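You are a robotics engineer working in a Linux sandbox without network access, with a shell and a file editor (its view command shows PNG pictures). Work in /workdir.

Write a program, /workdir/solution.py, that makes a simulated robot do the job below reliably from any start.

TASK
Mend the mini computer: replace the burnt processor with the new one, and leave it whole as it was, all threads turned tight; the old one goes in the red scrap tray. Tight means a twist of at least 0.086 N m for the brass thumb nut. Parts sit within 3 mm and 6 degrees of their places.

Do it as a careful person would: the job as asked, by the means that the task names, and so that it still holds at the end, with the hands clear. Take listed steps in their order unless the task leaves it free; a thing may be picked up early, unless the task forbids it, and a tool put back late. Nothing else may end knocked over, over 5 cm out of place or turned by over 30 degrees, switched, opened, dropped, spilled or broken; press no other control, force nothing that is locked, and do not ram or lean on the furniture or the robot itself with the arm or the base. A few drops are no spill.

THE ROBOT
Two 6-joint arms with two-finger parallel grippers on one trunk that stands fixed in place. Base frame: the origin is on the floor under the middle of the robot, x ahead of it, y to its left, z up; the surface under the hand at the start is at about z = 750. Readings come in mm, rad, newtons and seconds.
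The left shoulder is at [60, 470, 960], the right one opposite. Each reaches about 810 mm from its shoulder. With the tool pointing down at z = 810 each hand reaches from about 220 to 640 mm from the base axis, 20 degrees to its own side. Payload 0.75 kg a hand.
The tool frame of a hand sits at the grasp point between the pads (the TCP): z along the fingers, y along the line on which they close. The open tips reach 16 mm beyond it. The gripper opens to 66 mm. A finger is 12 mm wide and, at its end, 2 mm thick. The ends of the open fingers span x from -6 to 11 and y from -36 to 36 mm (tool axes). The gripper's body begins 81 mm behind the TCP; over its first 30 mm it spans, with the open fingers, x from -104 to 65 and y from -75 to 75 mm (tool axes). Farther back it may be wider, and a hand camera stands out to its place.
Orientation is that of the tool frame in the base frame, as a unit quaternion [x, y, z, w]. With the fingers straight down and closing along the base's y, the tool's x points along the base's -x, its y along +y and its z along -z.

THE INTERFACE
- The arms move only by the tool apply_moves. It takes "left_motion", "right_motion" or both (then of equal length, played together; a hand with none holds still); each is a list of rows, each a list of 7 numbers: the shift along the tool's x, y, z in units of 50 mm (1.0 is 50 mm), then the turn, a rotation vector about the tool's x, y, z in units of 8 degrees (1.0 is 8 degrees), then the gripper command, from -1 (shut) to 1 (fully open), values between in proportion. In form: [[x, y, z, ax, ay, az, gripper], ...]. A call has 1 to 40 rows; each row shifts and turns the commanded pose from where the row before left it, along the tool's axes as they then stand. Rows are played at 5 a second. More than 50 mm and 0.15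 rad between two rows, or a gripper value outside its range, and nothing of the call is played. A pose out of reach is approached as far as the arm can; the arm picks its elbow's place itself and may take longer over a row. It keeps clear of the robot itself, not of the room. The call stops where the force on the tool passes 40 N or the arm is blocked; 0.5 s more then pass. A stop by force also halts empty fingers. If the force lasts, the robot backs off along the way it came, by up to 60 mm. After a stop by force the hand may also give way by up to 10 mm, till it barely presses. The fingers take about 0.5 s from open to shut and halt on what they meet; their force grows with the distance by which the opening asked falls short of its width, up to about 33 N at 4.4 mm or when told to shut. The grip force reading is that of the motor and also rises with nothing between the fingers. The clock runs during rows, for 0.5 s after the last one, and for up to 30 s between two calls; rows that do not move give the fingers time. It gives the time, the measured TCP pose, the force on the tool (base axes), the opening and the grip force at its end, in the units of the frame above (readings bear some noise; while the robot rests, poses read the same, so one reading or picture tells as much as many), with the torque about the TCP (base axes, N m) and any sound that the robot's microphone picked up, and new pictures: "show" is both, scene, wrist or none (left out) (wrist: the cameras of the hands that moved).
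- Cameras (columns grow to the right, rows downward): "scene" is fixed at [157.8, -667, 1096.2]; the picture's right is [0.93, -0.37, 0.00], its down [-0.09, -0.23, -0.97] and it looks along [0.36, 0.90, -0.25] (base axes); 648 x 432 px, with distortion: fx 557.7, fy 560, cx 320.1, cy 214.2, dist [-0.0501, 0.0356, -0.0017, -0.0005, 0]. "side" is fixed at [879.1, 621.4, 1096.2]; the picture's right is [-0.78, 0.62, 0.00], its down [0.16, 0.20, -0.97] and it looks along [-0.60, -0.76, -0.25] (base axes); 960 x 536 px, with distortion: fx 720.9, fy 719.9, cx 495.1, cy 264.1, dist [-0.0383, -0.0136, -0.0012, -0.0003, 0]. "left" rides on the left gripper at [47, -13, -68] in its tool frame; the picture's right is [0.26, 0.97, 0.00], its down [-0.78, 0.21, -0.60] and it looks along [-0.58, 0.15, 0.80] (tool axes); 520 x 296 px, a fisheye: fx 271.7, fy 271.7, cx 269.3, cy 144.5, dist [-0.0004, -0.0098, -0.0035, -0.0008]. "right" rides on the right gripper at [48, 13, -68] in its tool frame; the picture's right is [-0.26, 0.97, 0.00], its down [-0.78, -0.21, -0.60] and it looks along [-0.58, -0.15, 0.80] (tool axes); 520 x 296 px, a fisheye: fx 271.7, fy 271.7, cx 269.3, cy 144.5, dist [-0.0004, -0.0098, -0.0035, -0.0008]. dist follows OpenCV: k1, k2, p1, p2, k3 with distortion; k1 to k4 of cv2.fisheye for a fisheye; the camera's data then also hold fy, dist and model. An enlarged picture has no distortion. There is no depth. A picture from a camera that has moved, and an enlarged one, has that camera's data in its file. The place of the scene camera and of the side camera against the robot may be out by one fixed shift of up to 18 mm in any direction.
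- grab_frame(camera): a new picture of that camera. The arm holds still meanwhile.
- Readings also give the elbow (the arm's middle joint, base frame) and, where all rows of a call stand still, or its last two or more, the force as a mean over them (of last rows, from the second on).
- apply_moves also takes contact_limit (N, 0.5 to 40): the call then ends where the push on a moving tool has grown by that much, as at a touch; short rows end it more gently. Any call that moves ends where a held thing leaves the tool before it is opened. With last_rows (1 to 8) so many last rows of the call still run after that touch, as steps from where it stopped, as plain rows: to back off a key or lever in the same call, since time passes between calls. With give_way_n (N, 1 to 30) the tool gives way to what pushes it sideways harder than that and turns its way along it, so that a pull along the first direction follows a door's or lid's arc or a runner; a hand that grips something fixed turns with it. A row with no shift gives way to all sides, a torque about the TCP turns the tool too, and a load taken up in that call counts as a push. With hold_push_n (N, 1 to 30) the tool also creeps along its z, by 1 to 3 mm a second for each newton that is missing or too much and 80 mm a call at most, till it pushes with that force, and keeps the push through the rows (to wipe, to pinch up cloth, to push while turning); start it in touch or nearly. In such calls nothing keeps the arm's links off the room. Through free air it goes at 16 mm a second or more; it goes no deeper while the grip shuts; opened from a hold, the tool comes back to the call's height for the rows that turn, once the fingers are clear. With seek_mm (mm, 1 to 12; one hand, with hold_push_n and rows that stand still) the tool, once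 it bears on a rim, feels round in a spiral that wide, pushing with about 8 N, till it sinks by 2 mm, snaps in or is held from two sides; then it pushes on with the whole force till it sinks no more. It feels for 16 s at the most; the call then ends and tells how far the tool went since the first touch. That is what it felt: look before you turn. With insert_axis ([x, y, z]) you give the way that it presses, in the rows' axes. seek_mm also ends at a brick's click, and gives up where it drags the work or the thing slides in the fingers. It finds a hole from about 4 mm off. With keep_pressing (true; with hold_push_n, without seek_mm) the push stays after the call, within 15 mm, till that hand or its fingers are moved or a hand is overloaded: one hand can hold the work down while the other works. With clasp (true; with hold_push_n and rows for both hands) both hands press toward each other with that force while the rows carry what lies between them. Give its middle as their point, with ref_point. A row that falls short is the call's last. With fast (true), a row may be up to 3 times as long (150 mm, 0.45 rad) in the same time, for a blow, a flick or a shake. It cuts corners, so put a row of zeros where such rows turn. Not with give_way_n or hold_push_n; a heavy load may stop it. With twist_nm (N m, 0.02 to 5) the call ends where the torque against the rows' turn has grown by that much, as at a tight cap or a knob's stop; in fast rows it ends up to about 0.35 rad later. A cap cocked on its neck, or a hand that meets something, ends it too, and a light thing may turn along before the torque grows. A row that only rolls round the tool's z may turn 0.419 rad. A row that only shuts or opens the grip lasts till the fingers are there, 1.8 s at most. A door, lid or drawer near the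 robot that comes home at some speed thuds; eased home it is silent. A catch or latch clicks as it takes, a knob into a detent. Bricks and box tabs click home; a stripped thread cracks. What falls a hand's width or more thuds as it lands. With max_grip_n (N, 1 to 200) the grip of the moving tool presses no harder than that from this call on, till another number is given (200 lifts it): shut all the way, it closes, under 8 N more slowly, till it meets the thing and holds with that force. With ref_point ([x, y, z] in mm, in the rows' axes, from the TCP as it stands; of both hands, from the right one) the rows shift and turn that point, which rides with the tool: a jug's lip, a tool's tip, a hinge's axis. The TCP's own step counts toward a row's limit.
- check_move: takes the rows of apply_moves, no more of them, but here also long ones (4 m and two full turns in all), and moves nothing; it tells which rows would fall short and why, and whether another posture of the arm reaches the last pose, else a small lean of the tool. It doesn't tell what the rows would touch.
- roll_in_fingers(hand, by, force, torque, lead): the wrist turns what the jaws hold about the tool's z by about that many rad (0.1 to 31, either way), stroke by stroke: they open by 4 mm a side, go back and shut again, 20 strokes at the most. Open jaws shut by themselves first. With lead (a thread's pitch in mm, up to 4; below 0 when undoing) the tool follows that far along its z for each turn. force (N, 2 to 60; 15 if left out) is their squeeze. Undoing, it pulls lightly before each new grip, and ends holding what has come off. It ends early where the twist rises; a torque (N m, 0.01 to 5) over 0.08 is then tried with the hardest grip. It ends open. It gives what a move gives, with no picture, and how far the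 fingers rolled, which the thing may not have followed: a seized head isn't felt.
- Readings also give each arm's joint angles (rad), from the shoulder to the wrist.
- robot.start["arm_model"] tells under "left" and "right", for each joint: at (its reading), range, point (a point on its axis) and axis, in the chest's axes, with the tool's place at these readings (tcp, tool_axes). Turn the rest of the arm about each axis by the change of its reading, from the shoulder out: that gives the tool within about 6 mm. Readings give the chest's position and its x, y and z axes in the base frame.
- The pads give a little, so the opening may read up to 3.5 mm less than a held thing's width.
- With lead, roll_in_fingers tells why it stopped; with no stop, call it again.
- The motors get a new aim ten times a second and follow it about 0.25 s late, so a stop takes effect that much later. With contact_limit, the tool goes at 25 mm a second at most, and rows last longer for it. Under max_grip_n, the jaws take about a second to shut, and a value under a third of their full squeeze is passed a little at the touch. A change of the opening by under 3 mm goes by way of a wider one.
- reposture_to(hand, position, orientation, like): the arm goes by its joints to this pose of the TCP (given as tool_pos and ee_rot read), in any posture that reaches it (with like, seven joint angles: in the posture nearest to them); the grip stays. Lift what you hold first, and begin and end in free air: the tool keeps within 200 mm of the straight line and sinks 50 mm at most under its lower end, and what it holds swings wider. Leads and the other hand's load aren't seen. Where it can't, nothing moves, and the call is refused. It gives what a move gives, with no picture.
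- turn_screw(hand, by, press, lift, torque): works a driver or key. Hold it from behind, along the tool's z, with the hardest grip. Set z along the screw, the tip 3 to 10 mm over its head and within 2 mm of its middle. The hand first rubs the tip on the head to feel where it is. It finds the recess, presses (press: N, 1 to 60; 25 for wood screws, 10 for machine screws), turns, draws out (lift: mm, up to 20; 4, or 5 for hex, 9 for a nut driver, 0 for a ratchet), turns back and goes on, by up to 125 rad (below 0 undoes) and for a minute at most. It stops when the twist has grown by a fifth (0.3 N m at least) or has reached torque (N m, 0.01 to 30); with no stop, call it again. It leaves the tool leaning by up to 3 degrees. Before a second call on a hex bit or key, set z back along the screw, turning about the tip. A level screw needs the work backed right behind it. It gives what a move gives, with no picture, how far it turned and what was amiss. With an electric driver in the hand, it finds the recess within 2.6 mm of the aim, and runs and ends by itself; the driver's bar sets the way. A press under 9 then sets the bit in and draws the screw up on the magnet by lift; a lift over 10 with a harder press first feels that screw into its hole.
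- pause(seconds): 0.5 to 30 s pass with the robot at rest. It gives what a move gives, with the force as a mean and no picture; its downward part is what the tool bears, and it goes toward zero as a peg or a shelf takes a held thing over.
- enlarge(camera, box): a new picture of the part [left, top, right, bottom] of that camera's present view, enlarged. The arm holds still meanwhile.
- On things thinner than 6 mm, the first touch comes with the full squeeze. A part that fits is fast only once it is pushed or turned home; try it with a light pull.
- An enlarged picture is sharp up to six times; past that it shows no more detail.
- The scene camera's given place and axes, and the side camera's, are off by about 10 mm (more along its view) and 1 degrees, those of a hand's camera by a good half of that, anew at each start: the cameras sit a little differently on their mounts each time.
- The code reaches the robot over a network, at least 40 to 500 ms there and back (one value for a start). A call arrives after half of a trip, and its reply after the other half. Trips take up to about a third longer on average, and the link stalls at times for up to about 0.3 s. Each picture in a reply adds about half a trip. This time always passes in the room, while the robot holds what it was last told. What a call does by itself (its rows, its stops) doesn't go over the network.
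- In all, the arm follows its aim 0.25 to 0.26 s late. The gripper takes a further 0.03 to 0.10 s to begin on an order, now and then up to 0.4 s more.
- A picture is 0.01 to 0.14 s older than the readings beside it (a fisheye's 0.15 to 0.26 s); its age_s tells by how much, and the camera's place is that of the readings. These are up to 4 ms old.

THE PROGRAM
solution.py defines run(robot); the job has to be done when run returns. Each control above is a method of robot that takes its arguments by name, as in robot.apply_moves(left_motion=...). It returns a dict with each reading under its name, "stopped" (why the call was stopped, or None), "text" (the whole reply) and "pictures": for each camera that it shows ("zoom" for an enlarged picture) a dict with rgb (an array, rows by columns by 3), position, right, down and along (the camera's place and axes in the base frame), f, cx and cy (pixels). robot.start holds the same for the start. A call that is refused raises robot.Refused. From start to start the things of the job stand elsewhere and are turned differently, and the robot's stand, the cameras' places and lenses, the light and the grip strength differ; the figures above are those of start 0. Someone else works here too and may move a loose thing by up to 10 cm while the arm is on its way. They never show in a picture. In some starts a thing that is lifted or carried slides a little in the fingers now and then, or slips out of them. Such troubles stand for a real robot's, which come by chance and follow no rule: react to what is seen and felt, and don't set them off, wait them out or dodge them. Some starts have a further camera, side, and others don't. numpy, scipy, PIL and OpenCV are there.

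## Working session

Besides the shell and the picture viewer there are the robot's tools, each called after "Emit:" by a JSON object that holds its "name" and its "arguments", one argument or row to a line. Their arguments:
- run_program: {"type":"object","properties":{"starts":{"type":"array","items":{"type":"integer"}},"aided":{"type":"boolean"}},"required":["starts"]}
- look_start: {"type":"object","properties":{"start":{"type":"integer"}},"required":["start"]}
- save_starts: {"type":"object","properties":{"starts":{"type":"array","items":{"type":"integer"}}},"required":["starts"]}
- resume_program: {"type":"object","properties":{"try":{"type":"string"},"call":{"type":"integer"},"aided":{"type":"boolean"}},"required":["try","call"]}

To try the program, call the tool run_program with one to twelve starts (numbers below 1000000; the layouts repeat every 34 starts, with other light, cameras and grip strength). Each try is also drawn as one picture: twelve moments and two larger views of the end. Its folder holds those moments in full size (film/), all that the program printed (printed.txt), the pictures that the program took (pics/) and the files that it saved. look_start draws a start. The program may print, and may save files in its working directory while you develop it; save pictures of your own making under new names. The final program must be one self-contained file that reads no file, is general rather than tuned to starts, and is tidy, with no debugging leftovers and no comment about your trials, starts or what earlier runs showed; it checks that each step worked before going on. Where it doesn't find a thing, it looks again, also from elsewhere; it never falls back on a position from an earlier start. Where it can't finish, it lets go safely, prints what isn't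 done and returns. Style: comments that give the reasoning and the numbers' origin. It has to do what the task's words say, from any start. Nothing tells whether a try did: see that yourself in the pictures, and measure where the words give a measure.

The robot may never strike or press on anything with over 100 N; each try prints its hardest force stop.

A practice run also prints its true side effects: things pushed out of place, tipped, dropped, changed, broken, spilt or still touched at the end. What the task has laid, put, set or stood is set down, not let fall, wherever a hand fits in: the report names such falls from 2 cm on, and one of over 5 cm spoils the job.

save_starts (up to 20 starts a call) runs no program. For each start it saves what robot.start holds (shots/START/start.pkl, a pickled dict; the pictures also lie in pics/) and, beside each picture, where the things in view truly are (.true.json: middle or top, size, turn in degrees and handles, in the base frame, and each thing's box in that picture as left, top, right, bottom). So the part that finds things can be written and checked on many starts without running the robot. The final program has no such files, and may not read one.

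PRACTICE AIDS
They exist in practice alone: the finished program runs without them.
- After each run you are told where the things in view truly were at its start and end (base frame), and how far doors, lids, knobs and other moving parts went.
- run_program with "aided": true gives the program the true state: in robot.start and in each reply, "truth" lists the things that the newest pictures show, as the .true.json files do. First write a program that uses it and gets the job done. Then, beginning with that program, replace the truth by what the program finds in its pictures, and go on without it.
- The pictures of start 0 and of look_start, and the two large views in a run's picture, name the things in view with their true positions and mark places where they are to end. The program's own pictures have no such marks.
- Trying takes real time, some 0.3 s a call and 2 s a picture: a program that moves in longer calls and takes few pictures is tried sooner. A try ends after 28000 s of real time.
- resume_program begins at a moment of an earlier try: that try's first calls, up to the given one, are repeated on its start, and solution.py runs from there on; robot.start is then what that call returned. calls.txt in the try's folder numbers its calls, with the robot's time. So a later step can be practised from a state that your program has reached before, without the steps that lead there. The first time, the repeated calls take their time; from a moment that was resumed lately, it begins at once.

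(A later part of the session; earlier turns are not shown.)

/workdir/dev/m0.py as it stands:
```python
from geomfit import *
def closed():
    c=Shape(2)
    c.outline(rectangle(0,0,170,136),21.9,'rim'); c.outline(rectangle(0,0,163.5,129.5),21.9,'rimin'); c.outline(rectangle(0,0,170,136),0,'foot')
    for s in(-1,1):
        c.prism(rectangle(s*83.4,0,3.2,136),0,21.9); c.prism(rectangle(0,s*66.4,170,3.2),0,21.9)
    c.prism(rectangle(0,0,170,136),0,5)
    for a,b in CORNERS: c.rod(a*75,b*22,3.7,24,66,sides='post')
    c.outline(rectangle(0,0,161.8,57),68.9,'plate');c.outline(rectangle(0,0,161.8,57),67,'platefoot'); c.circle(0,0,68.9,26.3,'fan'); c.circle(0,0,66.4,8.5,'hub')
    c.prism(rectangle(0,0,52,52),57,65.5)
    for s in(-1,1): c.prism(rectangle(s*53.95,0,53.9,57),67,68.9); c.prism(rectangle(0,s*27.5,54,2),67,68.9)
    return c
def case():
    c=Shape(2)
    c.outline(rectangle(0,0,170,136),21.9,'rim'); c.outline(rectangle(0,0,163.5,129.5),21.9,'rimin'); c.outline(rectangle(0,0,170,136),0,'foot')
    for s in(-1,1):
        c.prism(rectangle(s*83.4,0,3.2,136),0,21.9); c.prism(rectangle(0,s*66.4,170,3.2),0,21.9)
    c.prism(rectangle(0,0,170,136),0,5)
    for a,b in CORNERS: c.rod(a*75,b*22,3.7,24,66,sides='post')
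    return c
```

```bash
cd /workdir; cat src/c_models.py src/d_arm.py
```

```text
# ----------------------------------------------------------------------------
# The shapes of the fingers and of the parts, measured in enlarged pictures (mm)
# ----------------------------------------------------------------------------

TIP = 16.0              # the fingers' ends lie this far beyond the TCP
TIP_X = 2.8             # and their middle this far off the wrist's axis


def fingers(opening):
    """The two fingers, in the tool frame. Each is a hollow wedge that grows wider and thicker toward the hand."""
    shape = Shape(1.0)
    for side in (-1, 1):
        def corner(back, near, outer):
            x = 5 + 0.195 * back if near else -5 - 0.364 * back
            y = 1.8 + 0.444 * back if outer else -0.07 + 0.103 * back
            return np.array([TIP_X + x, side * (opening / 2 + y), TIP - back])

        shape.solid([corner(back, near, outer) for back in (0, 70) for near in (0, 1) for outer in (0, 1)])
        shape.solid([corner(back, 1, outer) + (x, 0, 0) for back, x in ((40, 0), (50, 9), (75, 12), (75, -9))
                     for outer in (0, 1)])
        shape.line(corner(0, 0, 0), corner(0, 1, 0), "finger")
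        shape.line(corner(0, 0, 0), corner(45, 0, 0), "finger")
        shape.line(corner(0, 1, 1), corner(36, 1, 1), "finger")
        apex = np.array([TIP_X - 1.27, corner(17.7, 0, 0)[1] - 0.01 * side, TIP - 17.7])
        for near in (0, 1):
            shape.line(apex, apex + corner(25, near, 0) - corner(0, near, 0), "hollow")
    return shape


# The computer's frame lies on the bench under its middle: x along the case, the blue memory strip toward -y.
CASE = np.array([170.0, 136.0])
RIM, BOARD = 24.0, 16.2
STUD_X, STUD_TOP = 46.0, 65.5
POST, PIN_TOP = (75.0, 22.0), 75.0


def computer():
    """The case and all that is fixed in it."""
    shape = Shape(2.0)
    shape.outline(rectangle(0, 0, *CASE), RIM, "case", 1)
    shape.outline(rectangle(0, 0, *CASE - 6.5), RIM, "case", -1)
    shape.outline(rectangle(0, 0, *CASE), 2.3, "case")
    shape.prism(rectangle(0, 0, *CASE - 1), 3, BOARD - 0.2)
    shape.prism(rectangle(0, -57.9, 68, 1.8), BOARD, 23, top="fittings", sense=1)
    for side in (-1, 1):
        shape.prism(rectangle(side * 83.45, 0, 3.1, CASE[1]), 3, RIM - 0.05)
        shape.prism(rectangle(0, side * 66.45, CASE[0], 3.1), 3, RIM - 0.05)
        shape.prism(rectangle(side * 30, 55, 40.25, 14.25), BOARD, 22, top="fittings", sense=1)
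        for x, y in ((69, 38), (72, -36), (71, -44)):
            shape.rod(side * x, y, 2.92, BOARD, 21.6, top="fittings", sense=1)
        shape.rod(side * STUD_X, 0, 3.4, BOARD, 46)
        shape.rod(side * STUD_X, 0, 1.95, 46, STUD_TOP - 0.7, sides="stud")
    for a, b in CORNERS:
        shape.rod(a * POST[0], b * POST[1], 3.6, BOARD + 2, 68.5, sides="post")
        shape.rod(a * POST[0], b * POST[1], 1.77, 68.5, PIN_TOP - 2)
    shape.spacing = 1.2
    shape.prism(rectangle(0, 0, 43, 43), BOARD, 20.95, foot="socket")
    for quarter in range(4):
        R = turn((0, 0, quarter * np.pi / 2))
        shape.line(R @ (-10, 21.5, 20.95), R @ (10, 21.5, 20.95), "socket")
        for side in (-1, 1):
            shape.line(R @ (side * 11.3, 21.5, 23.2), R @ (side * 18.7, 21.5, 23.2), "socket")
            shape.solid([R @ (side * x, y, z) for x in (11.1, 19) for y, z in ((19.1, 21), (21.5, 21), (19.1, 22), (21.5, 23.2))])
            shape.solid([R @ (side * x, y, z) for x in (22.5, 28) for y, z in ((28.4, 16), (31.4, 16), (28.4, 28), (31.4, 29.7))])
    return shape


# Each loose part has its frame under its middle, with the axes of the computer when it is in its seat.

def bracket():
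    shape = Shape(2.0)
    shape.outline(rectangle(0, 0, 161.8, 56.95), 14, "plate")
    shape.circle(0, 0, 14.3, 26.25, "fan", -1)
    shape.circle(0, 0, 11.6, 8.5, "fan", 1)
    shape.prism(rectangle(0, 0, 54, 54), 0, 10.5)
    for side in (-1, 1):
        shape.prism(rectangle(side * 53.95, 0, 53.9, 56.9), 12, 13.95)
        shape.prism(rectangle(0, side * 27.5, 54, 1.9), 12, 13.95)
    shape.spacing = 0.8
    for a, b in CORNERS:
        shape.circle(a * POST[0], b * POST[1], 14, 2.45, "hole")
    return shape


def nut():
    shape = Shape(0.8)
    shape.rod(0, 0, 8.75, 2.8, 11.6, top="top", foot="knurl", sides="knurl")
    shape.circle(0, 0, 11.6, 2.1, "hole")
    shape.rod(0, 0, 4.5, 0, 2.8)
    return shape


def bar():
    shape = Shape(1.5)
    shape.prism(rectangle(0, 0, 107.9, 12), 0.3, 5.5, top="bar", foot="bar")
    shape.spacing = 0.8
    for side in (-1, 1):
        shape.circle(side * STUD_X, 0, 6, 3.0, "hole")
    return shape


def sink():
    shape = Shape(2.5)
    shape.prism(rectangle(0, 0, 56.1, 56.1), 0, 21.8, foot="block")
    for fin in np.arange(-7, 8) * 3.91:
        for side in (-1, 1):
            shape.line((fin - 0.5, side * 28.05, 21.85), (fin + 0.5, side * 28.05, 21.85), "block")
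            for sense in (-1, 1):
                face = fin + 0.73 * sense
                tag, sense = ("block", 0) if abs(face) > 28 else ("fins", sense * side)
                shape.line((face, side * 8, 21.85), (face, side * 27, 21.85), tag, sense)
    for side in (-1, 1):
        shape.line((-27, side * 7, 21.85), (27, side * 7, 21.85), "block")
    return shape


MARK = np.array([(-18.4, -18.4), (-8.55, -18.4), (-18.4, -8.55)])       # the processor's yellow corner


def chip():
    shape = Shape(1.0)
    shape.prism(rectangle(0, 0, 37.25, 37.25), 0, 1.2, top="substrate")
    shape.prism(rectangle(0, 0, 29.6, 29.6), 1, 3.95)
    for quarter in range(4):
        R = turn((0, 0, quarter * np.pi / 2))
        shape.line(R @ (-12.5, 15.05, 4), R @ (12.5, 15.05, 4), "lid")
    shape.prism(MARK, 1.2, 4.4, top="mark")
    return shape


def rounded(shape, length, width, z, radius, tag, sense=0):
    """The straight parts of a rectangle with round corners."""
    corners = rectangle(0, 0, length, width)
    for a, b in zip(corners, np.roll(corners, -1, 0)):
        inset = radius * unit(b - a)
        shape.line((*(a + inset), z), (*(b - inset), z), tag, sense)


REST_HEIGHT = 12.0


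def rest():
    """The plate that the new processor waits on, raised on a block that it hides."""
    shape = Shape(1.5)
    shape.prism(rectangle(0, 0, 58, 58), 0, 3.4)
    rounded(shape, 59.5, 59.5, 3.5, 7, "rest")
    return shape


# ----------------------------------------------------------------------------
# The arms
# ----------------------------------------------------------------------------

FULL_OPENING = 66.0
MOVING_JOINTS = [0, 1, 3, 4, 5, 6]      # the third of the seven readings belongs to no joint
STRAIGHT_ELBOW = 0.2                    # the elbow's reading with the arm stretched out


class Trouble(Exception):
    """A step didn't work out."""


def pointing_down(position, yaw=0.0, pitch=0.0):
    """A tool pose with the fingers down. The camera looks toward the bearing yaw, with pitch more steeply."""
    return pose(position, turn((0, 0, yaw)) @ np.diag([-1.0, 1.0, -1.0]) @ turn((0, pitch, 0)))


def heading(T):
    """The bearing that the camera of a tool at T looks toward."""
    return float(np.arctan2(-T[0, 1], T[1, 1]))


def between(A, B, share):
    """The pose on the straight way from A to B."""
    return pose(A[:3, 3] + share * (B[:3, 3] - A[:3, 3]), A[:3, :3] @ turn(share * turn_of(inv(A) @ B)))


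def raised(T, height):
    return pose((0, 0, height)) @ T


class Chain:
    """The joints of one arm, from robot.start["arm_model"]."""

    def __init__(self, model, chest):
        self.zero = np.array(model["at"])[MOVING_JOINTS]
        self.limits = np.array(model["range"])[MOVING_JOINTS]
        self.points = np.array(model["point"])[MOVING_JOINTS] + chest
        self.axes = unit(np.array(model["axis"])[MOVING_JOINTS])
        self.tool = pose(np.array(model["tcp"]) + chest, turn(turn_of(np.array(model["tool_axes"]).T)))
        self.shoulder = self.points[1]

    def forward(self, q):
        """The tool's pose, and its rates (shift, turn; base axes) with each joint."""
        M, axes, points = np.eye(4), [], []
        for axis, point, R in zip(self.axes, self.points, turn(self.axes * (q - self.zero)[:, None])):
            axes.append(M[:3, :3] @ axis)
            points.append(apply(M, point))
            M = M @ pose(point - R @ point, R)
        T = M @ self.tool
        return T, np.vstack([np.cross(axes, T[:3, 3] - np.array(points)).T, np.transpose(axes)])

    def solve(self, T, q):
        """The joint angles near q that give the tool pose T, or None."""
        weight = np.array([1, 1, 1, 200, 200, 200.0])
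        q = np.array(q, float)
        for _ in range(60):
            now, J = self.forward(q)
            error = np.r_[T[:3, 3] - now[:3, 3], turn_of(T[:3, :3] @ now[:3, :3].T)] * weight
            if np.linalg.norm(error) < 0.01:
                return q
            J = J * weight[:, None]
            step = np.linalg.solve(J.T @ J + 4 * np.eye(6), J.T @ error)
            q += step * min(1, 0.3 / np.abs(step).max())
            q[2] = max(q[2], STRAIGHT_ELBOW + 0.02)
        return None


class Arm:
    """One arm, moved in true poses: the joints' zero errors and their friction are allowed for here.

    A joint comes to rest short of its aim by sag + band when it went up, by sag - band when it went down.
    Both are learnt from the readings as the arm moves, and added to the rows.
    """

    def __init__(self, robot, side):
        self.robot, self.side = robot, side
        start = robot.start
        self.chain = Chain(start["arm_model"][side], np.array(start["chest position"]))
        self.offsets = np.zeros(6)
        self.opening = FULL_OPENING
        self.take(start)
        self.aim, self.heading = self.q.copy(), np.zeros(6)
        self.lag = np.c_[np.zeros(6), np.array([3, 12, 4, 4, 4, 3]) * 1e-3]
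        self.lag_covariance = np.array([np.diag([s, b]) ** 2 for s, b in zip((2, 8, 5, 4, 4, 4), (1, 5, 2, 1, 1, 1))]) * 1e-6
        self.lens = Picture(start["pictures"][side])
        self.told_eye = inv(self.read_pose) @ self.lens.told_pose
        self.eye = self.told_eye

    def take(self, reply):
        """Keeps the readings of a reply."""
        side = self.side
        self.reply = reply
        self.read_pose = pose(reply[side + "_tool_pos"], Rotation.from_quat(reply[side + "_ee_rot"]).as_matrix())
        self.q = np.array(reply[side + "_joint angles"])[MOVING_JOINTS]
        self.gap = reply[side + "_finger_gap"]
        return reply

    @property
    def T(self):
        return self.chain.forward(self.q + self.offsets)[0]

    tool = T
    local = True

    @property
    def camera(self):
        return self.tool @ self.eye

    def bearing(self, point):
        return float(np.arctan2(*(point[:2] - self.chain.shoulder[:2])[::-1]))

    def joints_for(self, T, near=None):
        """The readings at which the tool is truly at T, or None where the arm can't get there with room to spare."""
        q = self.chain.solve(T, (self.q if near is None else near) + self.offsets)
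        if q is None:
            return None
        q = q - self.offsets
        inside = np.all((q > self.chain.limits[:, 0] + 0.04) & (q < self.chain.limits[:, 1] - 0.04))
        return q if inside and q[2] > STRAIGHT_ELBOW + 0.12 else None

    def line(self, goals, speed):
        """Joint readings, one set a row, along straight lines through the goals; speed in mm a second."""
        poses = [self.T, *goals]
        steps = np.array([gap_between(A, B) for A, B in zip(poses, poses[1:])])
        rows = np.maximum(np.linalg.norm(steps[:, :3], axis=1) / (speed / 5), np.linalg.norm(steps[:, 3:], axis=1) / 0.12)
        ends = np.r_[0, np.cumsum(rows + 1e-6)]
        path = [self.q]
        for place in np.interp(np.linspace(0, ends[-1], int(ends[-1]) + 2)[1:], ends, np.arange(len(poses))):
            k = min(int(place), len(goals) - 1)
            T = between(poses[k], poses[k + 1], place - k)
            path.append(self.joints_for(T, path[-1]))
            if path[-1] is None:
                raise Trouble(f"the {self.side} arm can't reach {T[:3, 3].round()}")
        return path[1:]

    def follow(self, path, rest=1, touching=False, **options):
        """Plays a path of joint readings. Returns why the arm was stopped, or None."""
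        aims, place, heading = [self.aim], self.q.copy(), self.heading.copy()
        moved = np.zeros(6, bool)
        for q in path:
            going = np.abs(q - place) > 0.0007          # half a step of the joints' encoders
            fresh = np.where(going, np.sign(q - place), heading)
            lag = self.lag[:, 0] + self.lag[:, 1] * fresh
            if np.any((fresh != heading)[:3]) and len(path) > 1 and len(aims) == 1:
                aims.append(np.where(fresh != heading, place + lag, aims[-1]))      # take up the slack first
            heading, moved, place = fresh, moved | going, np.where(going, q, place)
            aims.append(np.where(going, q + lag, aims[-1]))
        before = self.q
        stopped = self.play([self.chain.forward(aim)[0] for aim in aims], rest, **options)
        self.aim, self.heading = aims[-1], heading
        if stopped:
            self.lose_aim()
        elif not touching:
            self.learn(moved, np.abs(self.q - before))
        return stopped

    def play(self, poses, rest, **options):
        rows = []
        for A, B in zip(poses, poses[1:]):
            step = gap_between(A, B)
            count = int(np.ceil(max(np.linalg.norm(step[:3]) / 48, np.linalg.norm(step[3:]) / 0.145, 1e-6)))
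            for k in range(count):
                rows.append(self.row(gap_between(between(A, B, k / count), between(A, B, (k + 1) / count))))
        rows += [self.row()] * rest
        for first in range(0, len(rows), 40):
            reply = self.take(self.robot.apply_moves(**{self.side + "_motion": rows[first:first + 40]}, **options))
            if reply["stopped"] or "out of reach" in reply["text"]:
                return reply["stopped"] or "out of reach"
        return None

    def row(self, step=np.zeros(6)):
        return [float(x) for x in (*step[:3] / 50, *step[3:] / (8 * DEG), 2 * self.opening / FULL_OPENING - 1)]

    def learn(self, moved, travel):
        """A Kalman step for the sag and the band of each joint that moved."""
        for j in range(6):
            P = self.lag_covariance[j]
            P += np.diag([0.0007 ** 2 + (0.02 * travel[1:3].sum() * (j in (1, 2))) ** 2, (0.003 * travel[j]) ** 2])
            if moved[j]:
                h = np.array([1, self.heading[j]])
                gain = P @ h / (h @ P @ h + 0.002 ** 2)
                self.lag[j] += gain * (self.aim[j] - self.q[j] - h @ self.lag[j])
                P -= np.outer(gain, h @ P)
        self.lag[:, 1] = np.clip(self.lag[:, 1], 0.001, 0.03)

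    def lose_aim(self):
        """After a call that moved the arm by itself, its aim is known only to lie near where it stands."""
        self.aim, self.heading = self.q + self.lag[:, 0], np.zeros(6)
        self.lag_covariance[:, 0, 0] += 0.006 ** 2

    def move(self, *goals, speed=150, **options):
        stopped = self.follow(self.line(goals, speed), **options)
        if stopped:
            raise Trouble(f"the {self.side} arm was stopped: {stopped}")

    def grip(self, opening, **options):
        self.opening = float(np.clip(opening, 0, FULL_OPENING))
        self.take(self.robot.apply_moves(**{self.side + "_motion": [self.row()]}, **options))

    def roll_rows(self, angle, rate=0.41):
        """Rows that turn the last joint alone, so that the fingers turn about their own axis."""
        count = int(np.ceil(abs(angle) / rate))
        sense = np.sign(self.chain.axes[5] @ self.chain.tool[:3, 2])
        self.aim[5] += angle
        return [self.row(np.r_[0, 0, 0, 0, 0, sense * angle / count])] * count

    def run(self, rows, **options):
        return self.take(self.robot.apply_moves(**{self.side + "_motion": rows}, **options))["stopped"]
```

```bash
cd /workdir; cat src/e_things.py src/g_handling.py; cat dev/x.py; cat solution.py
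```

```text
# ----------------------------------------------------------------------------
# Things, and looking at them with a hand's camera
# ----------------------------------------------------------------------------

class Thing:
    """A thing and where it is believed to be: on its own, or riding on a carrier (the computer or a hand)."""

    def __init__(self, name, shape, size, period=np.pi, width=None, tips=None, opening=FULL_OPENING):
        self.name, self.shape, self.size = name, shape, np.array(size, float)
        self.period = period            # it looks the same when turned by this
        self.width, self.tips, self.opening = width, tips, opening      # how it is gripped: across y, tips this high
        self.carrier = self.local = self.seat = None

    @property
    def T(self):
        return self.local if self.carrier is None else self.carrier.T @ self.local

    def put(self, T, carrier=None):
        self.carrier, self.local = carrier, T if carrier is None else inv(carrier.T) @ T

    @property
    def top(self):
        return apply(self.T, (0, 0, self.size[2]))


class Looking:
    """The things of the job, and the means to tell where they are."""

    def __init__(self, robot):
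        self.robot = robot
        self.left, self.right = Arm(robot, "left"), Arm(robot, "right")
        self.computer = Thing("the computer", computer(), (*CASE, PIN_TOP), 2 * np.pi)
        self.bracket = Thing("the fan bracket", bracket(), (162, 57, 14), width=57, tips=6)
        self.nuts = [Thing("a thumb nut", nut(), (17.5, 17.5, 11.6), 0, width=17.5, tips=4.5, opening=28) for _ in range(2)]
        self.bar = Thing("the clamp bar", bar(), (108, 12, 6), width=11.9, tips=2, opening=26)
        self.sink = Thing("the heat sink", sink(), (56, 56, 22), width=56.1, tips=9)
        self.old, self.new = (Thing(f"the {which} processor", chip(), (37.3, 37.3, 4.4), 2 * np.pi, width=37.4, tips=0, opening=42)
                              for which in ("burnt", "new"))
        self.rest = Thing("the chip rest", rest(), (60, 60, REST_HEIGHT), np.pi / 2)
        self.bracket.seat, self.bar.seat, self.sink.seat, self.old.seat = (flat(0, 0, z) for z in (57, 47, 25, 21))
        for part, x in zip(self.nuts, (-STUD_X, STUD_X)):
            part.seat = flat(x, 0, 53)
        self.parts = [self.bracket, *self.nuts, self.bar, self.sink, self.old]
        for part in self.parts:
            part.carrier, part.local = self.computer, part.seat
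        self.things = [self.computer, *self.parts, self.new, self.rest]
        self.bench = 750.0

    def view(self, arm, point=None, half=148):
        """An enlarged picture round a point, or of all that shows between the fingers."""
        middle = np.array([arm.lens.width, arm.lens.height]) / 2
        pixel = middle if point is None else arm.lens.project(apply(inv(arm.camera), point))
        pixel = np.clip(pixel, half, 2 * middle - half)
        box = [int(x) for x in (*(pixel - half), *(pixel + half))]
        picture = Picture(self.robot.enlarge(camera=arm.side, box=box)["pictures"]["zoom"])
        return View(picture, arm.camera, [(fingers(arm.gap), arm.T, 1.0)])

    def known(self):
        return [thing for thing in self.things if (thing.carrier or thing).local is not None]

    def whole(self, thing):
        """A thing's shape together with what rides on it."""
        riders = [part for part in self.things if part.carrier is thing]
        if not riders:
            return thing.shape
        shape = copy.deepcopy(thing.shape)
        for part in riders:
            shape.add(part.shape, part.local, ("plate", "fan", "block", "substrate", "lid"))
        return shape

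    def fit(self, view, thing, shift, angle, T=None, wide=True):
        """Fits a thing to a view, near T or its last pose; shift (mm) and angle (degrees) tell how near."""
        T = thing.T if T is None else T
        hiders = [(other.shape, other.T, 0.3 if other is thing.carrier else 0.8) for other in self.known()
                  if other is not thing and other.carrier is not thing and np.linalg.norm(other.T[:3, 3] - T[:3, 3]) < 200]
        views = [View(view.picture, view.camera, view.hiders + hiders)]
        return locate(views, self.whole(thing), T, spread(shift, angle))

    def spot(self, view, thing):
        """Fits a thing near its last pose, and keeps the result if it is good. What it rests on tells how it can lie."""
        if thing.carrier is None:
            fit = self.fit(view, thing, (3, 3, 1.5), (0.6, 0.6, 2), level(thing.T))
        elif thing.carrier is self.computer:
            fit = self.fit(view, thing, (1, 1, 1.2), (1, 1, 1.5), self.computer.T @ level(thing.local))
        else:
            # Flat pads leave a thing free only to slide and to turn between them.
            up = unit(thing.local[:3, 2] * (1, 0, 1))
            across = np.array([0, np.copysign(1, thing.local[1, 1]), 0])
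            between_pads = pose(thing.local[:3, 3] * (1, 0, 1), np.c_[np.cross(across, up), across, up])
            fit = self.fit(view, thing, (2.5, 0.4, 2.5), (0.7, 5, 0.5), thing.carrier.T @ between_pads)
        if fit.score > 0.55:
            thing.put(fit.T, thing.carrier)
        return fit


# ----------------------------------------------------------------------------
# Taking, carrying and putting
# ----------------------------------------------------------------------------

def grid(xs, ys, z):
    return [(x, y, z) for x in xs for y in ys]


def hand_points(opening):
    """Points on the outside of the hand, in the tool frame: the fingers, the camera and the body."""
    points = grid(np.linspace(25, 75, 3), np.linspace(-40, 40, 5), -55) + grid(np.linspace(-104, 65, 9), np.linspace(-75, 75, 7), -81)
    for back in (0, 25, 50, 75):
        y = opening / 2 + 2 + 0.45 * back
        points += grid((TIP_X - 5 - 0.37 * back, TIP_X + 5 + 0.2 * back), (-y, 0, y), TIP - back)
    return np.array(points)


def underside(thing):
    half = thing.size / 2
    return np.array(grid(*[np.linspace(-h, h, 2 + int(h / 10)) for h in half[:2]], 0))


def misfit(A, B, thing):
    """How far a corner of the thing at A lies beside its place at B, at the most."""
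    corners = underside(thing) if thing.period else np.zeros((1, 3))
    return float(np.linalg.norm(apply(inv(B) @ A, corners)[:, :2] - corners[:, :2], axis=1).max())


class Handling(Looking):
    def load(self, arm):
        return next((thing for thing in self.things if thing.carrier is arm), None)

    def blocks(self):
        """Boxes (pose, size) round all that stands on the bench. The computer is high only along its middle."""
        blocks = [(self.computer.T, (*CASE, 32)), (self.computer.T, (162, 57, PIN_TOP))]
        return blocks + [(thing.T, thing.size) for thing in self.known() if thing.carrier is None and thing is not self.computer]

    def headroom(self, arm, T, floor, margin=15):
        """How far the tool must rise from T for the hand and its load to pass over everything."""
        points = hand_points(arm.opening)
        load = self.load(arm)
        if load:
            points = np.vstack([points, apply(load.local, underside(load))])
        points = apply(T, points)
        rise = self.bench + floor - points[:, 2].min()
        for where, size in self.blocks():
            local = apply(inv(where), points)
            over = np.all(np.abs(local[:, :2]) < np.array(size[:2]) / 2 + margin, 1)
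            if over.any():
                rise = max(rise, size[2] + 12 - local[over, 2].min())
        return rise

    def travel(self, arm, goal, speed=170):
        """Up, over and down to the goal. A load is carried low, so that it wouldn't fall far."""
        start = arm.T
        distance = np.linalg.norm(goal[:2, 3] - start[:2, 3])
        count = int(max(distance / 15, np.linalg.norm(turn_of(inv(start) @ goal)) / 0.1)) + 2
        poses = [between(start, goal, share) for share in np.linspace(0, 1, count)]
        floor = 25 if self.load(arm) else 50
        heights = np.array([T[2, 3] + max(0, self.headroom(arm, T, floor)) for T in poses])
        apart = np.abs(np.arange(count) - np.arange(count)[:, None]) * distance / count
        heights = (heights - 0.7 * apart).max(1)
        arm.move(*[raised(T, height - T[2, 3]) for T, height in zip(poses, heights)], goal, speed=speed)

    def turned_for(self, arm, T, period, grip):
        """The tool pose for a thing at T that is held with grip (tool in thing), with the wrist as little turned as can be."""
        off = wrap(arm.bearing(T[:3, 3]) - heading(T @ grip))
        return T @ flat(0, 0, 0, period * round(off / period) if period else off) @ grip

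    def grasp(self, arm, part, height=0.0):
        """The tool pose that grips a part where it lies, or stands so much higher."""
        grip = pointing_down((TIP_X if part.period else 0, 0, part.tips + TIP + height))
        return self.turned_for(arm, part.T, min(part.period, np.pi), grip)

    def carrying(self, arm, part, T):
        """The tool pose at which the held part is at T."""
        return self.turned_for(arm, T, part.period, inv(part.local))

    def take(self, arm, part):
        above = part.size[2] - part.tips            # from here up the fingertips are clear of the part
        arm.opening = part.opening
        self.travel(arm, self.grasp(arm, part, above + 25))
        self.see(arm, part)
        play = (part.opening - part.width) / 2
        for _ in range(5):
            arm.move(self.grasp(arm, part, above + 5), speed=60)
            self.see(arm, part)
            off = gap_between(self.grasp(arm, part), arm.T)
            if np.hypot(*off[:2]) < min(1.5, play - 1.5):
                break
        goal = self.grasp(arm, part)
        arm.move(raised(goal, -1), speed=25, touching=True)
        log('down', gap_between(goal, arm.T))
        arm.grip(0)
        log('gap', arm.gap)
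        if not part.width - 3.5 < arm.gap < part.width + 1:
            raise Trouble(f"the fingers didn't close on {part.name}")
        part.put(part.T, arm)
        self.see(arm, part)

    def set_down(self, arm, part, place):
        self.travel(arm, self.carrying(arm, part, raised(place, 25)))
        self.see(arm, part)
        for height in (5, -3):
            arm.move(self.carrying(arm, part, raised(place, height)), speed=40, touching=height < 0)
        self.let_go(arm, part, None)

    def let_go(self, arm, part, carrier):
        part.put(part.T, carrier)
        arm.grip(part.opening)
        arm.move(raised(arm.T, part.size[2] - part.tips + 15), speed=50)
        self.see(arm, part)

    def line_up(self, arm, part, height, within):
        for _ in range(6):
            arm.move(self.carrying(arm, part, raised(self.computer.T @ part.seat, height)), speed=40)
            self.see(arm, self.computer, part)
            off = misfit(arm.T @ inv(self.carrying(arm, part, self.computer.T @ part.seat)) @ self.computer.T @ part.seat,
                         self.computer.T @ part.seat, part)
            log('  line up', '%.2f' % off, self.rel(part))
            if off < within:
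                break
"""exploration harness: everything of src + helpers"""
from v import *
from m0 import closed
import os,json
LOG=open('log.txt','a') if os.path.basename(os.path.dirname(os.getcwd()))=='runs' else sys.stdout
def log(*a): print(*a,file=LOG,flush=True)
class Rec:
    """robot proxy that counts calls, keeps pictures"""
    def __init__(s,robot): s.robot=robot; s.start=robot.start; s.n=0; s.Refused=robot.Refused; s.truth=robot.start.get('truth')
    def __getattr__(s,name):
        f=getattr(s.robot,name)
        def call(**k):
            r=f(**k); s.n+=1
            if r.get('truth'): s.truth=r['truth']
            extra=[l for l in r['text'].split('\n') if not l.startswith(('time_s','left_','right_','stops so far','chest','left joints','right joints'))]
            if extra and name!='enlarge': log('  #',s.n,name,{a:b for a,b in k.items() if 'motion' not in a},extra)
            return r
        return call
def state(a,tag='',goal=None):
    r=a.reply; h=a.side; T=a.tool
    e='' if goal is None else 'err %s %s'%(T[:3,3]-goal[:3,3],turn_of(T[:3,:3]@goal[:3,:3].T)/DEG)
    log(a.robot.n,tag,'t',r['time_s'],T[:3,3],e,'F',r[h+'_force'],r[h+'_torque'],'gap',a.gap,r[h+'_grasp_force'])
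def zoom(a,point=None,half=120,box=None,tag='z'):
    if box is None:
        u=a.lens.project(apply(inv(a.camera),point)); hx,hy=np.broadcast_to(half,2)
        u=np.clip(u,[hx,hy],[520-hx,296-hy]); box=[u[0]-hx,u[1]-hy,u[0]+hx,u[1]+hy]
    d=a.robot.enlarge(camera=a.side,box=[int(b) for b in box])['pictures']['zoom']
    pickle.dump(dict(pic=d,tool=a.tool,eye=a.eye,q=a.q,opening=a.opening,gap=a.gap,truth=a.robot.truth),open('%03d_%s.pkl'%(a.robot.n,tag),'wb'))
    return Picture(d)
def save(robot,**k):
    for v in k.values():
        if isinstance(v,Arm): v.robot=None
    pickle.dump((robot.n,k),open('state_%03d.pkl'%robot.n,'wb'))
    for v in k.values():
        if isinstance(v,Arm): v.robot=robot
    log('saved at call',robot.n)
import __main__; __main__.Arm=Arm
def load(robot,f):
    robot.n,k=pickle.load(open(f,'rb'))
    for v in k.values():
        if isinstance(v,Arm): v.robot=robot
    return k
def calibrate(a,views):
    from scipy.optimize import least_squares
    C0=a.chain.forward(views[0][0]+a.offsets)[0]@views[0][1]; x0=np.r_[a.offsets,C0[:2,3],750,yaw_of(C0)]
    def res(x):
        C=flat(*x[6:]); R=[x[:6]/(3*DEG),[(x[8]-750)/2]]
        for q,Tto in views: R.append(gap_between(a.chain.forward(q+x[:6])[0],C@inv(Tto))/np.r_[1,1,1,.25*DEG,.25*DEG,.25*DEG])
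        return np.concatenate(R)
    r=least_squares(res,x0,x_scale='jac'); a.offsets=r.x[:6]; log('offsets',a.offsets/DEG,'rms',r.fun[7:].std(),r.x[6:])
    return flat(*r.x[6:])
def look(a,shape,T,cov,point=None,half=120,tag='z',hiders=(),pic=None,tags=None):
    pic=pic or zoom(a,T[:3,3] if point is None else point,half,tag=tag)
    v=View(pic,a.camera,[(fingers(a.gap),a.tool,1.0)]+list(hiders))
    f=locate([v],shape,T,cov,tags); g=gap_between(T,f.T)
    log(a.robot.n,'look',tag,'%.2f'%f.score,f.count,g[:3],g[3:]/DEG,'tilt %.2f'%(tilt_of(f.T)/DEG))
    return f,pic
def shot(f):
    d=pickle.load(open(f,'rb')); d['picture']=Picture(d['pic']); d['camera']=d['tool']@d['eye']; return d
def tr(robot,*names): return [(t['name'][:9],t['centre'],t['yaw'],t['tilt']) for t in robot.truth if 'yaw' in t and 'centre' in t and any(n in t['name'] for n in names)]
def tool_yaw(a): return float(np.arctan2(-a.tool[1,0],-a.tool[0,0]))
def recase(a,C,pt,half=140):
    from m0 import case
    f,_=look(a,case(),C,spread(2.5,.7),apply(C,pt),half); return flat(*f.T[:3,3],yaw_of(f.T))
def park(a,P,z,opening,tag):
    a.move(P@pointing_down([0,0,z+60]),P@pointing_down([0,0,z+10])); zoom(a,apply(a.tool,[0,0,16]),110,tag=tag+'held')
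    for dz in(4,0,-3): g=P@pointing_down([0,0,z+dz]); a.move(g,speed=20); state(a,'lower',g)
    a.grip(opening); a.move(P@pointing_down([0,0,z+40]),speed=60); zoom(a,P[:3,3],100,tag=tag+'parked')
import v as _v; _v.log=log
class X(Handling):
    def view(s,arm,point=None,half=148):
        v=Looking.view(s,arm,point,half); s.last=v; return v
    def see(s,arm,*things,point=None,half=148,tag='v'):
        v=s.view(arm,point,half); items=[]
        if things[0].carrier is s.computer: things=(s.computer,)+things
        for t in things:
            held=t.carrier is arm
            T0=t.T; f=s.spot(v,t); g=gap_between(T0,f.T)
            if t is not s.computer or f.score<.75: log(s.robot.n,'see',t.name,'%.2f'%f.score,f.count,g[:3],g[3:]/DEG, *( ['in tool',gap_between(inv(pointing_down([0,0,0])),t.local)*np.r_[1,1,1,57.3,57.3,57.3]] if held else []))
            items.append((s.whole(t),inv(v.camera)@t.T))
        cv2.imwrite('%03d_%s.png'%(s.robot.n,tag),draw(v.picture,items,[(a,inv(v.camera)@b) for a,b,_ in v.hiders])[...,::-1])
        return v
    def rel(s,t,seat=None):
        D=inv(s.computer.T@t.seat)@t.T; return np.r_[D[:3,3],D[:2,2]/DEG,wrap(yaw_of(D),t.period or 1e-9)/DEG]
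    def keep(s):
        r=s.robot; s.robot=s.left.robot=s.right.robot=None; s.last=None
        pickle.dump((r.n,s),open('job_%03d.pkl'%r.n,'wb')); s.robot=s.left.robot=s.right.robot=r; log('saved at',r.n)
def job(robot,f):
    robot.n,s=pickle.load(open(f,'rb')); s.robot=s.left.robot=s.right.robot=robot; return s
import sys; sys.path.insert(0,'/workdir/dev')
from x import *
def over(J,L,p,dz=0):
    T=flat(*p.T[:3,3]); g=J.turned_for(L,T,0,pointing_down((0,0,p.tips+TIP+dz)))
    q=L.joints_for(g,np.r_[L.q[:5],0]); q[5]=L.q[5]; L.follow([q],touching=True); 
def run(robot):
    robot=Rec(robot); J=job(robot,'/workdir/runs/019_start13/job_427.pkl'); L=J.left; C=J.computer; L.take(robot.start)
    p=J.nuts[0]; L.move(raised(L.T,10),speed=30); J.see(L,C,p); J.see(L,C,p)
    for tries in range(5):
        J.line_up(L,p,15,1.0)
        g=J.carrying(L,p,raised(C.T@p.seat,9)); L.move(g,speed=15,touching=True); state(L,'down',g); J.see(L,C,p); r=J.rel(p); log(r)
        if r[2]<11.3 and np.hypot(*r[:2])<1.3: break
    else: return
    g=J.carrying(L,p,raised(C.T@p.seat,1.5)); L.move(g,speed=15,touching=True); state(L,'down',g); J.see(L,C,p); log(J.rel(p)); J.keep()
    p.put(p.T,C); L.grip(28); state(L,'open'); J.see(L,p); log(J.rel(p)); over(J,L,p)
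    for k in range(11):
        L.run(L.roll_rows(2.7-L.q[5])+[L.row()]); state(L,'back')
        J.see(L,p); log(J.rel(p)); over(J,L,p); log('off',(inv(p.T)@L.T)[:3,3],L.q[5])
        if k>=5: J.keep()
        L.grip(0); state(L,'shut')
        if L.gap<10: return
        s=L.run(L.roll_rows(-2.7-L.q[5])+[L.row()],twist_nm=0.06); state(L,'turned q6 %.3f'%L.q[5])
        if s: L.lose_aim(); break
        L.grip(28)
    J.keep()
    for k in range(14):
        L.run(L.roll_rows(-0.05)+[L.row()]*2); state(L,'step q6 %.3f aim %.3f'%(L.q[5],L.aim[5]))
        if k%3==2: J.see(L,C); log(yaw_of(C.T)/DEG)
```

```bash
cd /workdir; cat dev/v.py dev/m0.py dev/reach.py dev/mont.py dev/top.py; ls runs; ls shots/0 shots/0/pics; cat shots/0/pics/*scene*.true.json | head -80; df -h /workdir | tail -1
```

```text
import sys,glob,pickle; sys.path.insert(0,'/workdir/dev')
for f in sorted(glob.glob('/workdir/src/[a-y]_*.py')): exec(compile(open(f).read(),f,'exec'),globals())
from mont import mont
def draw(pic,items,hid=(),scale=1,col=None):
    im=cv2.resize(pic.rgb,None,fx=scale,fy=scale,interpolation=cv2.INTER_CUBIC)
    cols=[(255,0,0),(0,255,255),(255,255,0),(255,0,255),(0,255,0),(255,128,0)]
    for k,(sh,T) in enumerate(items):
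        P,t,st=sh.edges(inv(T)[:3,3]); V=apply(T,P); ok=np.ones(len(P),bool)
        for s2,T2 in list(items)+list(hid): ok&=~s2.hides(inv(T2)[:3,3],apply(inv(T2),V))
        u=pic.project(V); ok&=pic.holds(u,0)
        for p in (u[ok]+.5)*scale-.5: cv2.circle(im,(int(p[0]*16+.5),int(p[1]*16+.5)),int(16*.6),col or cols[k%6],-1,cv2.LINE_AA,4)
    return im
def rect(pic,T,z,x,y,res,grid=10):
    X,Y=np.meshgrid(np.arange(x[0],x[1],res),np.arange(y[1],y[0],-res))
    u=pic.project(apply(T,np.stack([X,Y,0*X+z],-1))); im=pic.sample(u,pic.rgb); im[~pic.holds(u,0)]=0
    if grid:
        o=im.copy()
        for g in range(int(np.ceil(x[0]/grid))*grid,int(x[1]),grid):
            c=round((g-x[0])/res); cv2.line(o,(c,0),(c,o.shape[0]),(255,255,0),1); cv2.putText(im,str(g),(c+1,10),0,.35,(255,255,0)); cv2.putText(o,str(g),(c+1,10),0,.35,(255,255,0))
        for g in range(int(np.ceil(y[0]/grid))*grid,int(y[1]),grid):
            c=round((y[1]-g)/res); cv2.line(o,(0,c),(o.shape[1],c),(255,255,0),1); cv2.putText(im,str(g),(0,c-1),0,.35,(255,255,0)); cv2.putText(o,str(g),(0,c-1),0,.35,(255,255,0))
        im=cv2.addWeighted(im,.7,o,.3,0)
    return im
def pnp(pic,P,u,T0):
    from scipy.optimize import least_squares
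    r=least_squares(lambda s:(pic.project(apply(nudge(T0,s),P))-u).ravel(),np.zeros(6),x_scale=[1,1,1,.01,.01,.01])
    return nudge(T0,r.x),np.abs(r.fun).max()
def rd(r,h): return pose(r[h+'_tool_pos'],Rotation.from_quat(r[h+'_ee_rot']).as_matrix())
np.set_printoptions(precision=2,suppress=True,linewidth=200)
from geomfit import *
def closed():
    c=Shape(2)
    c.outline(rectangle(0,0,170,136),21.9,'rim'); c.outline(rectangle(0,0,163.5,129.5),21.9,'rimin'); c.outline(rectangle(0,0,170,136),0,'foot')
    for s in(-1,1):
        c.prism(rectangle(s*83.4,0,3.2,136),0,21.9); c.prism(rectangle(0,s*66.4,170,3.2),0,21.9)
    c.prism(rectangle(0,0,170,136),0,5)
    for a,b in CORNERS: c.rod(a*75,b*22,3.7,24,66,sides='post')
    c.outline(rectangle(0,0,161.8,57),68.9,'plate');c.outline(rectangle(0,0,161.8,57),67,'platefoot'); c.circle(0,0,68.9,26.3,'fan'); c.circle(0,0,66.4,8.5,'hub')
    c.prism(rectangle(0,0,52,52),57,65.5)
    for s in(-1,1): c.prism(rectangle(s*53.95,0,53.9,57),67,68.9); c.prism(rectangle(0,s*27.5,54,2),67,68.9)
    return c
def case():
    c=Shape(2)
    c.outline(rectangle(0,0,170,136),21.9,'rim'); c.outline(rectangle(0,0,163.5,129.5),21.9,'rimin'); c.outline(rectangle(0,0,170,136),0,'foot')
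    for s in(-1,1):
        c.prism(rectangle(s*83.4,0,3.2,136),0,21.9); c.prism(rectangle(0,s*66.4,170,3.2),0,21.9)
    c.prism(rectangle(0,0,170,136),0,5)
    for a,b in CORNERS: c.rod(a*75,b*22,3.7,24,66,sides='post')
    return c
import json,glob,numpy as np
def truth(i):
    T={}
    for f in glob.glob(f'/workdir/shots/{i}/pics/*.true.json'):
        for t in json.load(open(f))['things']:
            if 'centre' in t: T[t['name']]=t
    return T
if __name__=='__main__':
  S={'L':np.array([60,470]),'R':np.array([60,-470])}
  for i in range(34):
    T=truth(i); c=np.array(T['opened mini computer']['centre'][:2]); y=np.radians(T['opened mini computer']['yaw']); u=np.array([np.cos(y),np.sin(y)])
    f=lambda p:'%4d/%4d'%tuple(np.linalg.norm(np.array(p[:2])-S[k]) for k in 'LR')
    n1,n2=c+46*u,c-46*u
    best=lambda p:min(np.linalg.norm(np.array(p[:2])-S[k]) for k in 'LR')
    print('%2d'%i,c,'%4d'%np.degrees(y),'centre',f(c),' nutR',f(n1),' nutL',f(n2),' new',f(T['new processor']['centre']),' tray',f(T['red scrap tray']['centre']), ' best: %d %d %d'%(best(c),best(n1),best(n2)))
import sys
from PIL import Image
def mont(files,out,cols=2,scale=1):
    ims=[Image.open(f).convert('RGB') if isinstance(f,str) else Image.fromarray(f) for f in files]
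    ims=[i.resize((int(i.width*scale),int(i.height*scale)),Image.LANCZOS) for i in ims]
    w=max(i.width for i in ims); rows=[ims[k:k+cols] for k in range(0,len(ims),cols)]
    H=[max(i.height for i in r) for r in rows]
    M=Image.new('RGB',(w*cols,sum(H))); y=0
    for r,h in zip(rows,H):
        for k,i in enumerate(r): M.paste(i,(k*w,y))
        y+=h
    M.save(out)
if __name__=='__main__':
    mont(sys.argv[3:],'/tmp/m.png',int(sys.argv[1]),float(sys.argv[2]))
import sys; sys.path.insert(0,'/workdir/dev')
from lib import *
import cv2
from mont import mont
def proj(p,P):
    T=campose(p); v=(P-T[:3,3])@T[:3,:3]
    if p.get('model')=='fisheye':
        r=np.hypot(v[...,0],v[...,1]); th=np.arctan2(r,v[...,2]); k=p['dist']; t2=th*th
        s=th*(1+t2*(k[0]+t2*(k[1]+t2*(k[2]+t2*k[3]))))/np.maximum(r,1e-9); x,y=v[...,0]*s,v[...,1]*s; bad=th>1.3
    else:
        x,y=v[...,0]/v[...,2],v[...,1]/v[...,2]; bad=(v[...,2]<=0)
        if 'dist' in p:
            k=p['dist']; r2=x*x+y*y; s=1+k[0]*r2+k[1]*r2*r2; bad|=r2>1
            x,y=x*s+2*k[2]*x*y+k[3]*(r2+2*x*x),y*s+k[2]*(r2+2*y*y)+2*k[3]*x*y
    u=np.stack([x*p['f']+p['cx'],y*p.get('fy',p['f'])+p['cy']],-1); u[bad]=-99
    return u
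def top(p,z=750,res=2.5,x=(180,780),y=(-420,580)):
    X,Y=np.meshgrid(np.arange(x[1],x[0],-res),np.arange(y[1],y[0],-res),indexing='ij')
    u=proj(p,np.stack([X,Y,np.full_like(X,z)],-1)).astype(np.float32)
    return cv2.remap(p['rgb'],u[...,0],u[...,1],cv2.INTER_LINEAR)
if __name__=='__main__':
    ims=[]
    for i in range(int(sys.argv[1]),int(sys.argv[2])):
        s=pickle.load(open(f'/workdir/shots/{i}/start.pkl','rb')); P=s['pictures']
        c=sorted(['scene','side'],key=lambda c:-P[c]['position'][2])
        a,b=top(P[c[0]]),top(P[c[1]]); m=a.sum(2)==0; a[m]=b[m]
        for sy in (470,-470): cv2.circle(a,(int((580-sy)/2.5),int((780-60)/2.5)),int(590/2.5),(255,255,0),1)
        cv2.putText(a,str(i),(5,20),0,.7,(0,255,255),2); ims.append(a)
    mont(ims,'/tmp/m.png',4)
003_start0
004_start0
005_start0
006_start0
007_start0
008_start13
008_start33
008_start4
009_start13
010_start13
011_start13
012_start13
013_start13
014_start13
015_start13
016_start13
017_start13
018_start13
019_start13
020_start13
021_start13
022_start13
shots/0:
pics
start.pkl

shots/0/pics:
000_left.json
000_left.png
000_left.true.json
000_right.json
000_right.png
000_right.true.json
000_scene.json
000_scene.png
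000_scene.true.json
000_side.json
000_side.png
000_side.true.json
{"time_s": 0.0, "things": [{"name": "opened mini computer", "centre": [471.0, 51.0, 787.0], "size": [170.0, 136.0, 75.0], "yaw": -78.0, "tilt": 0, "foot_top_z": [750.0, 825.0], "box": [255, 243, 397, 337]}, {"name": "new processor", "centre": [424.0, 281.0, 764.0], "size": [38.0, 38.0, 4.0], "yaw": -105.0, "tilt": 0, "foot_top_z": [762.0, 766.0], "box": [240, 252, 261, 260]}, {"name": "finned heat sink", "centre": [471.0, 51.0, 786.0], "size": [56.0, 56.0, 22.0], "yaw": -78.0, "tilt": 0, "foot_top_z": [775.0, 797.0], "box": [297, 272, 350, 298]}, {"name": "blue clamp bar", "centre": [471.0, 51.0, 800.0], "size": [108.0, 12.0, 6.0], "yaw": -78.0, "tilt": 0, "foot_top_z": [797.0, 803.0], "box": [324, 276, 349, 286]}, {"name": "brass thumb nut", "centre": [461.0, 96.0, 809.0], "size": [18.0, 17.0, 12.0], "yaw": -78.0, "tilt": 0, "foot_top_z": [803.0, 815.0]}, {"name": "fan bracket", "centre": [471.0, 51.0, 814.0], "size": [162.0, 57.0, 15.0], "yaw": -78.0, "tilt": 0, "foot_top_z": [807.0, 821.0], "box": [278, 244, 374, 282]}, {"name": "red scrap tray", "top": [515.0, -160.0, 754.0], "size": [88.0, 74.0], "yaw": -90.0}, {"name": "chip rest", "centre": [424.0, 281.0, 756.0], "size": [60.0, 60.0, 12.0], "yaw": -105.0, "tilt": 0, "foot_top_z": [750.0, 762.0], "box": [233, 255, 267, 270]}, {"name": "red scrap tray", "centre": [515.0, -160.0, 761.0], "size": [100.0, 85.0, 22.0], "yaw": -90.0, "tilt": 0, "foot_top_z": [750.0, 772.0], "box": [377, 325, 481, 391]}, {"name": "microfibre cloth", "centre": [713.0, 138.0, 753.0], "corners": [[808.0, 60.0, 753.0], [789.0, 236.0, 753.0], [612.0, 218.0, 753.0], [632.0, 42.0, 753.0]], "top_z": 755.0, "box": [358, 242, 500, 290]}, {"name": "kitchen scale tare button", "centre":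 [684.0, -190.0, 769.0], "handles": [[684.0, -190.0, 771.0]], "moves": "slides", "axis": [0.0, 0.0, -1.0], "now": -0.0, "shut_open": [0.0, 2.0], "box": [548, 329, 562, 338]}]}/dev/vda        252G  2.6G   79G   4% /
```

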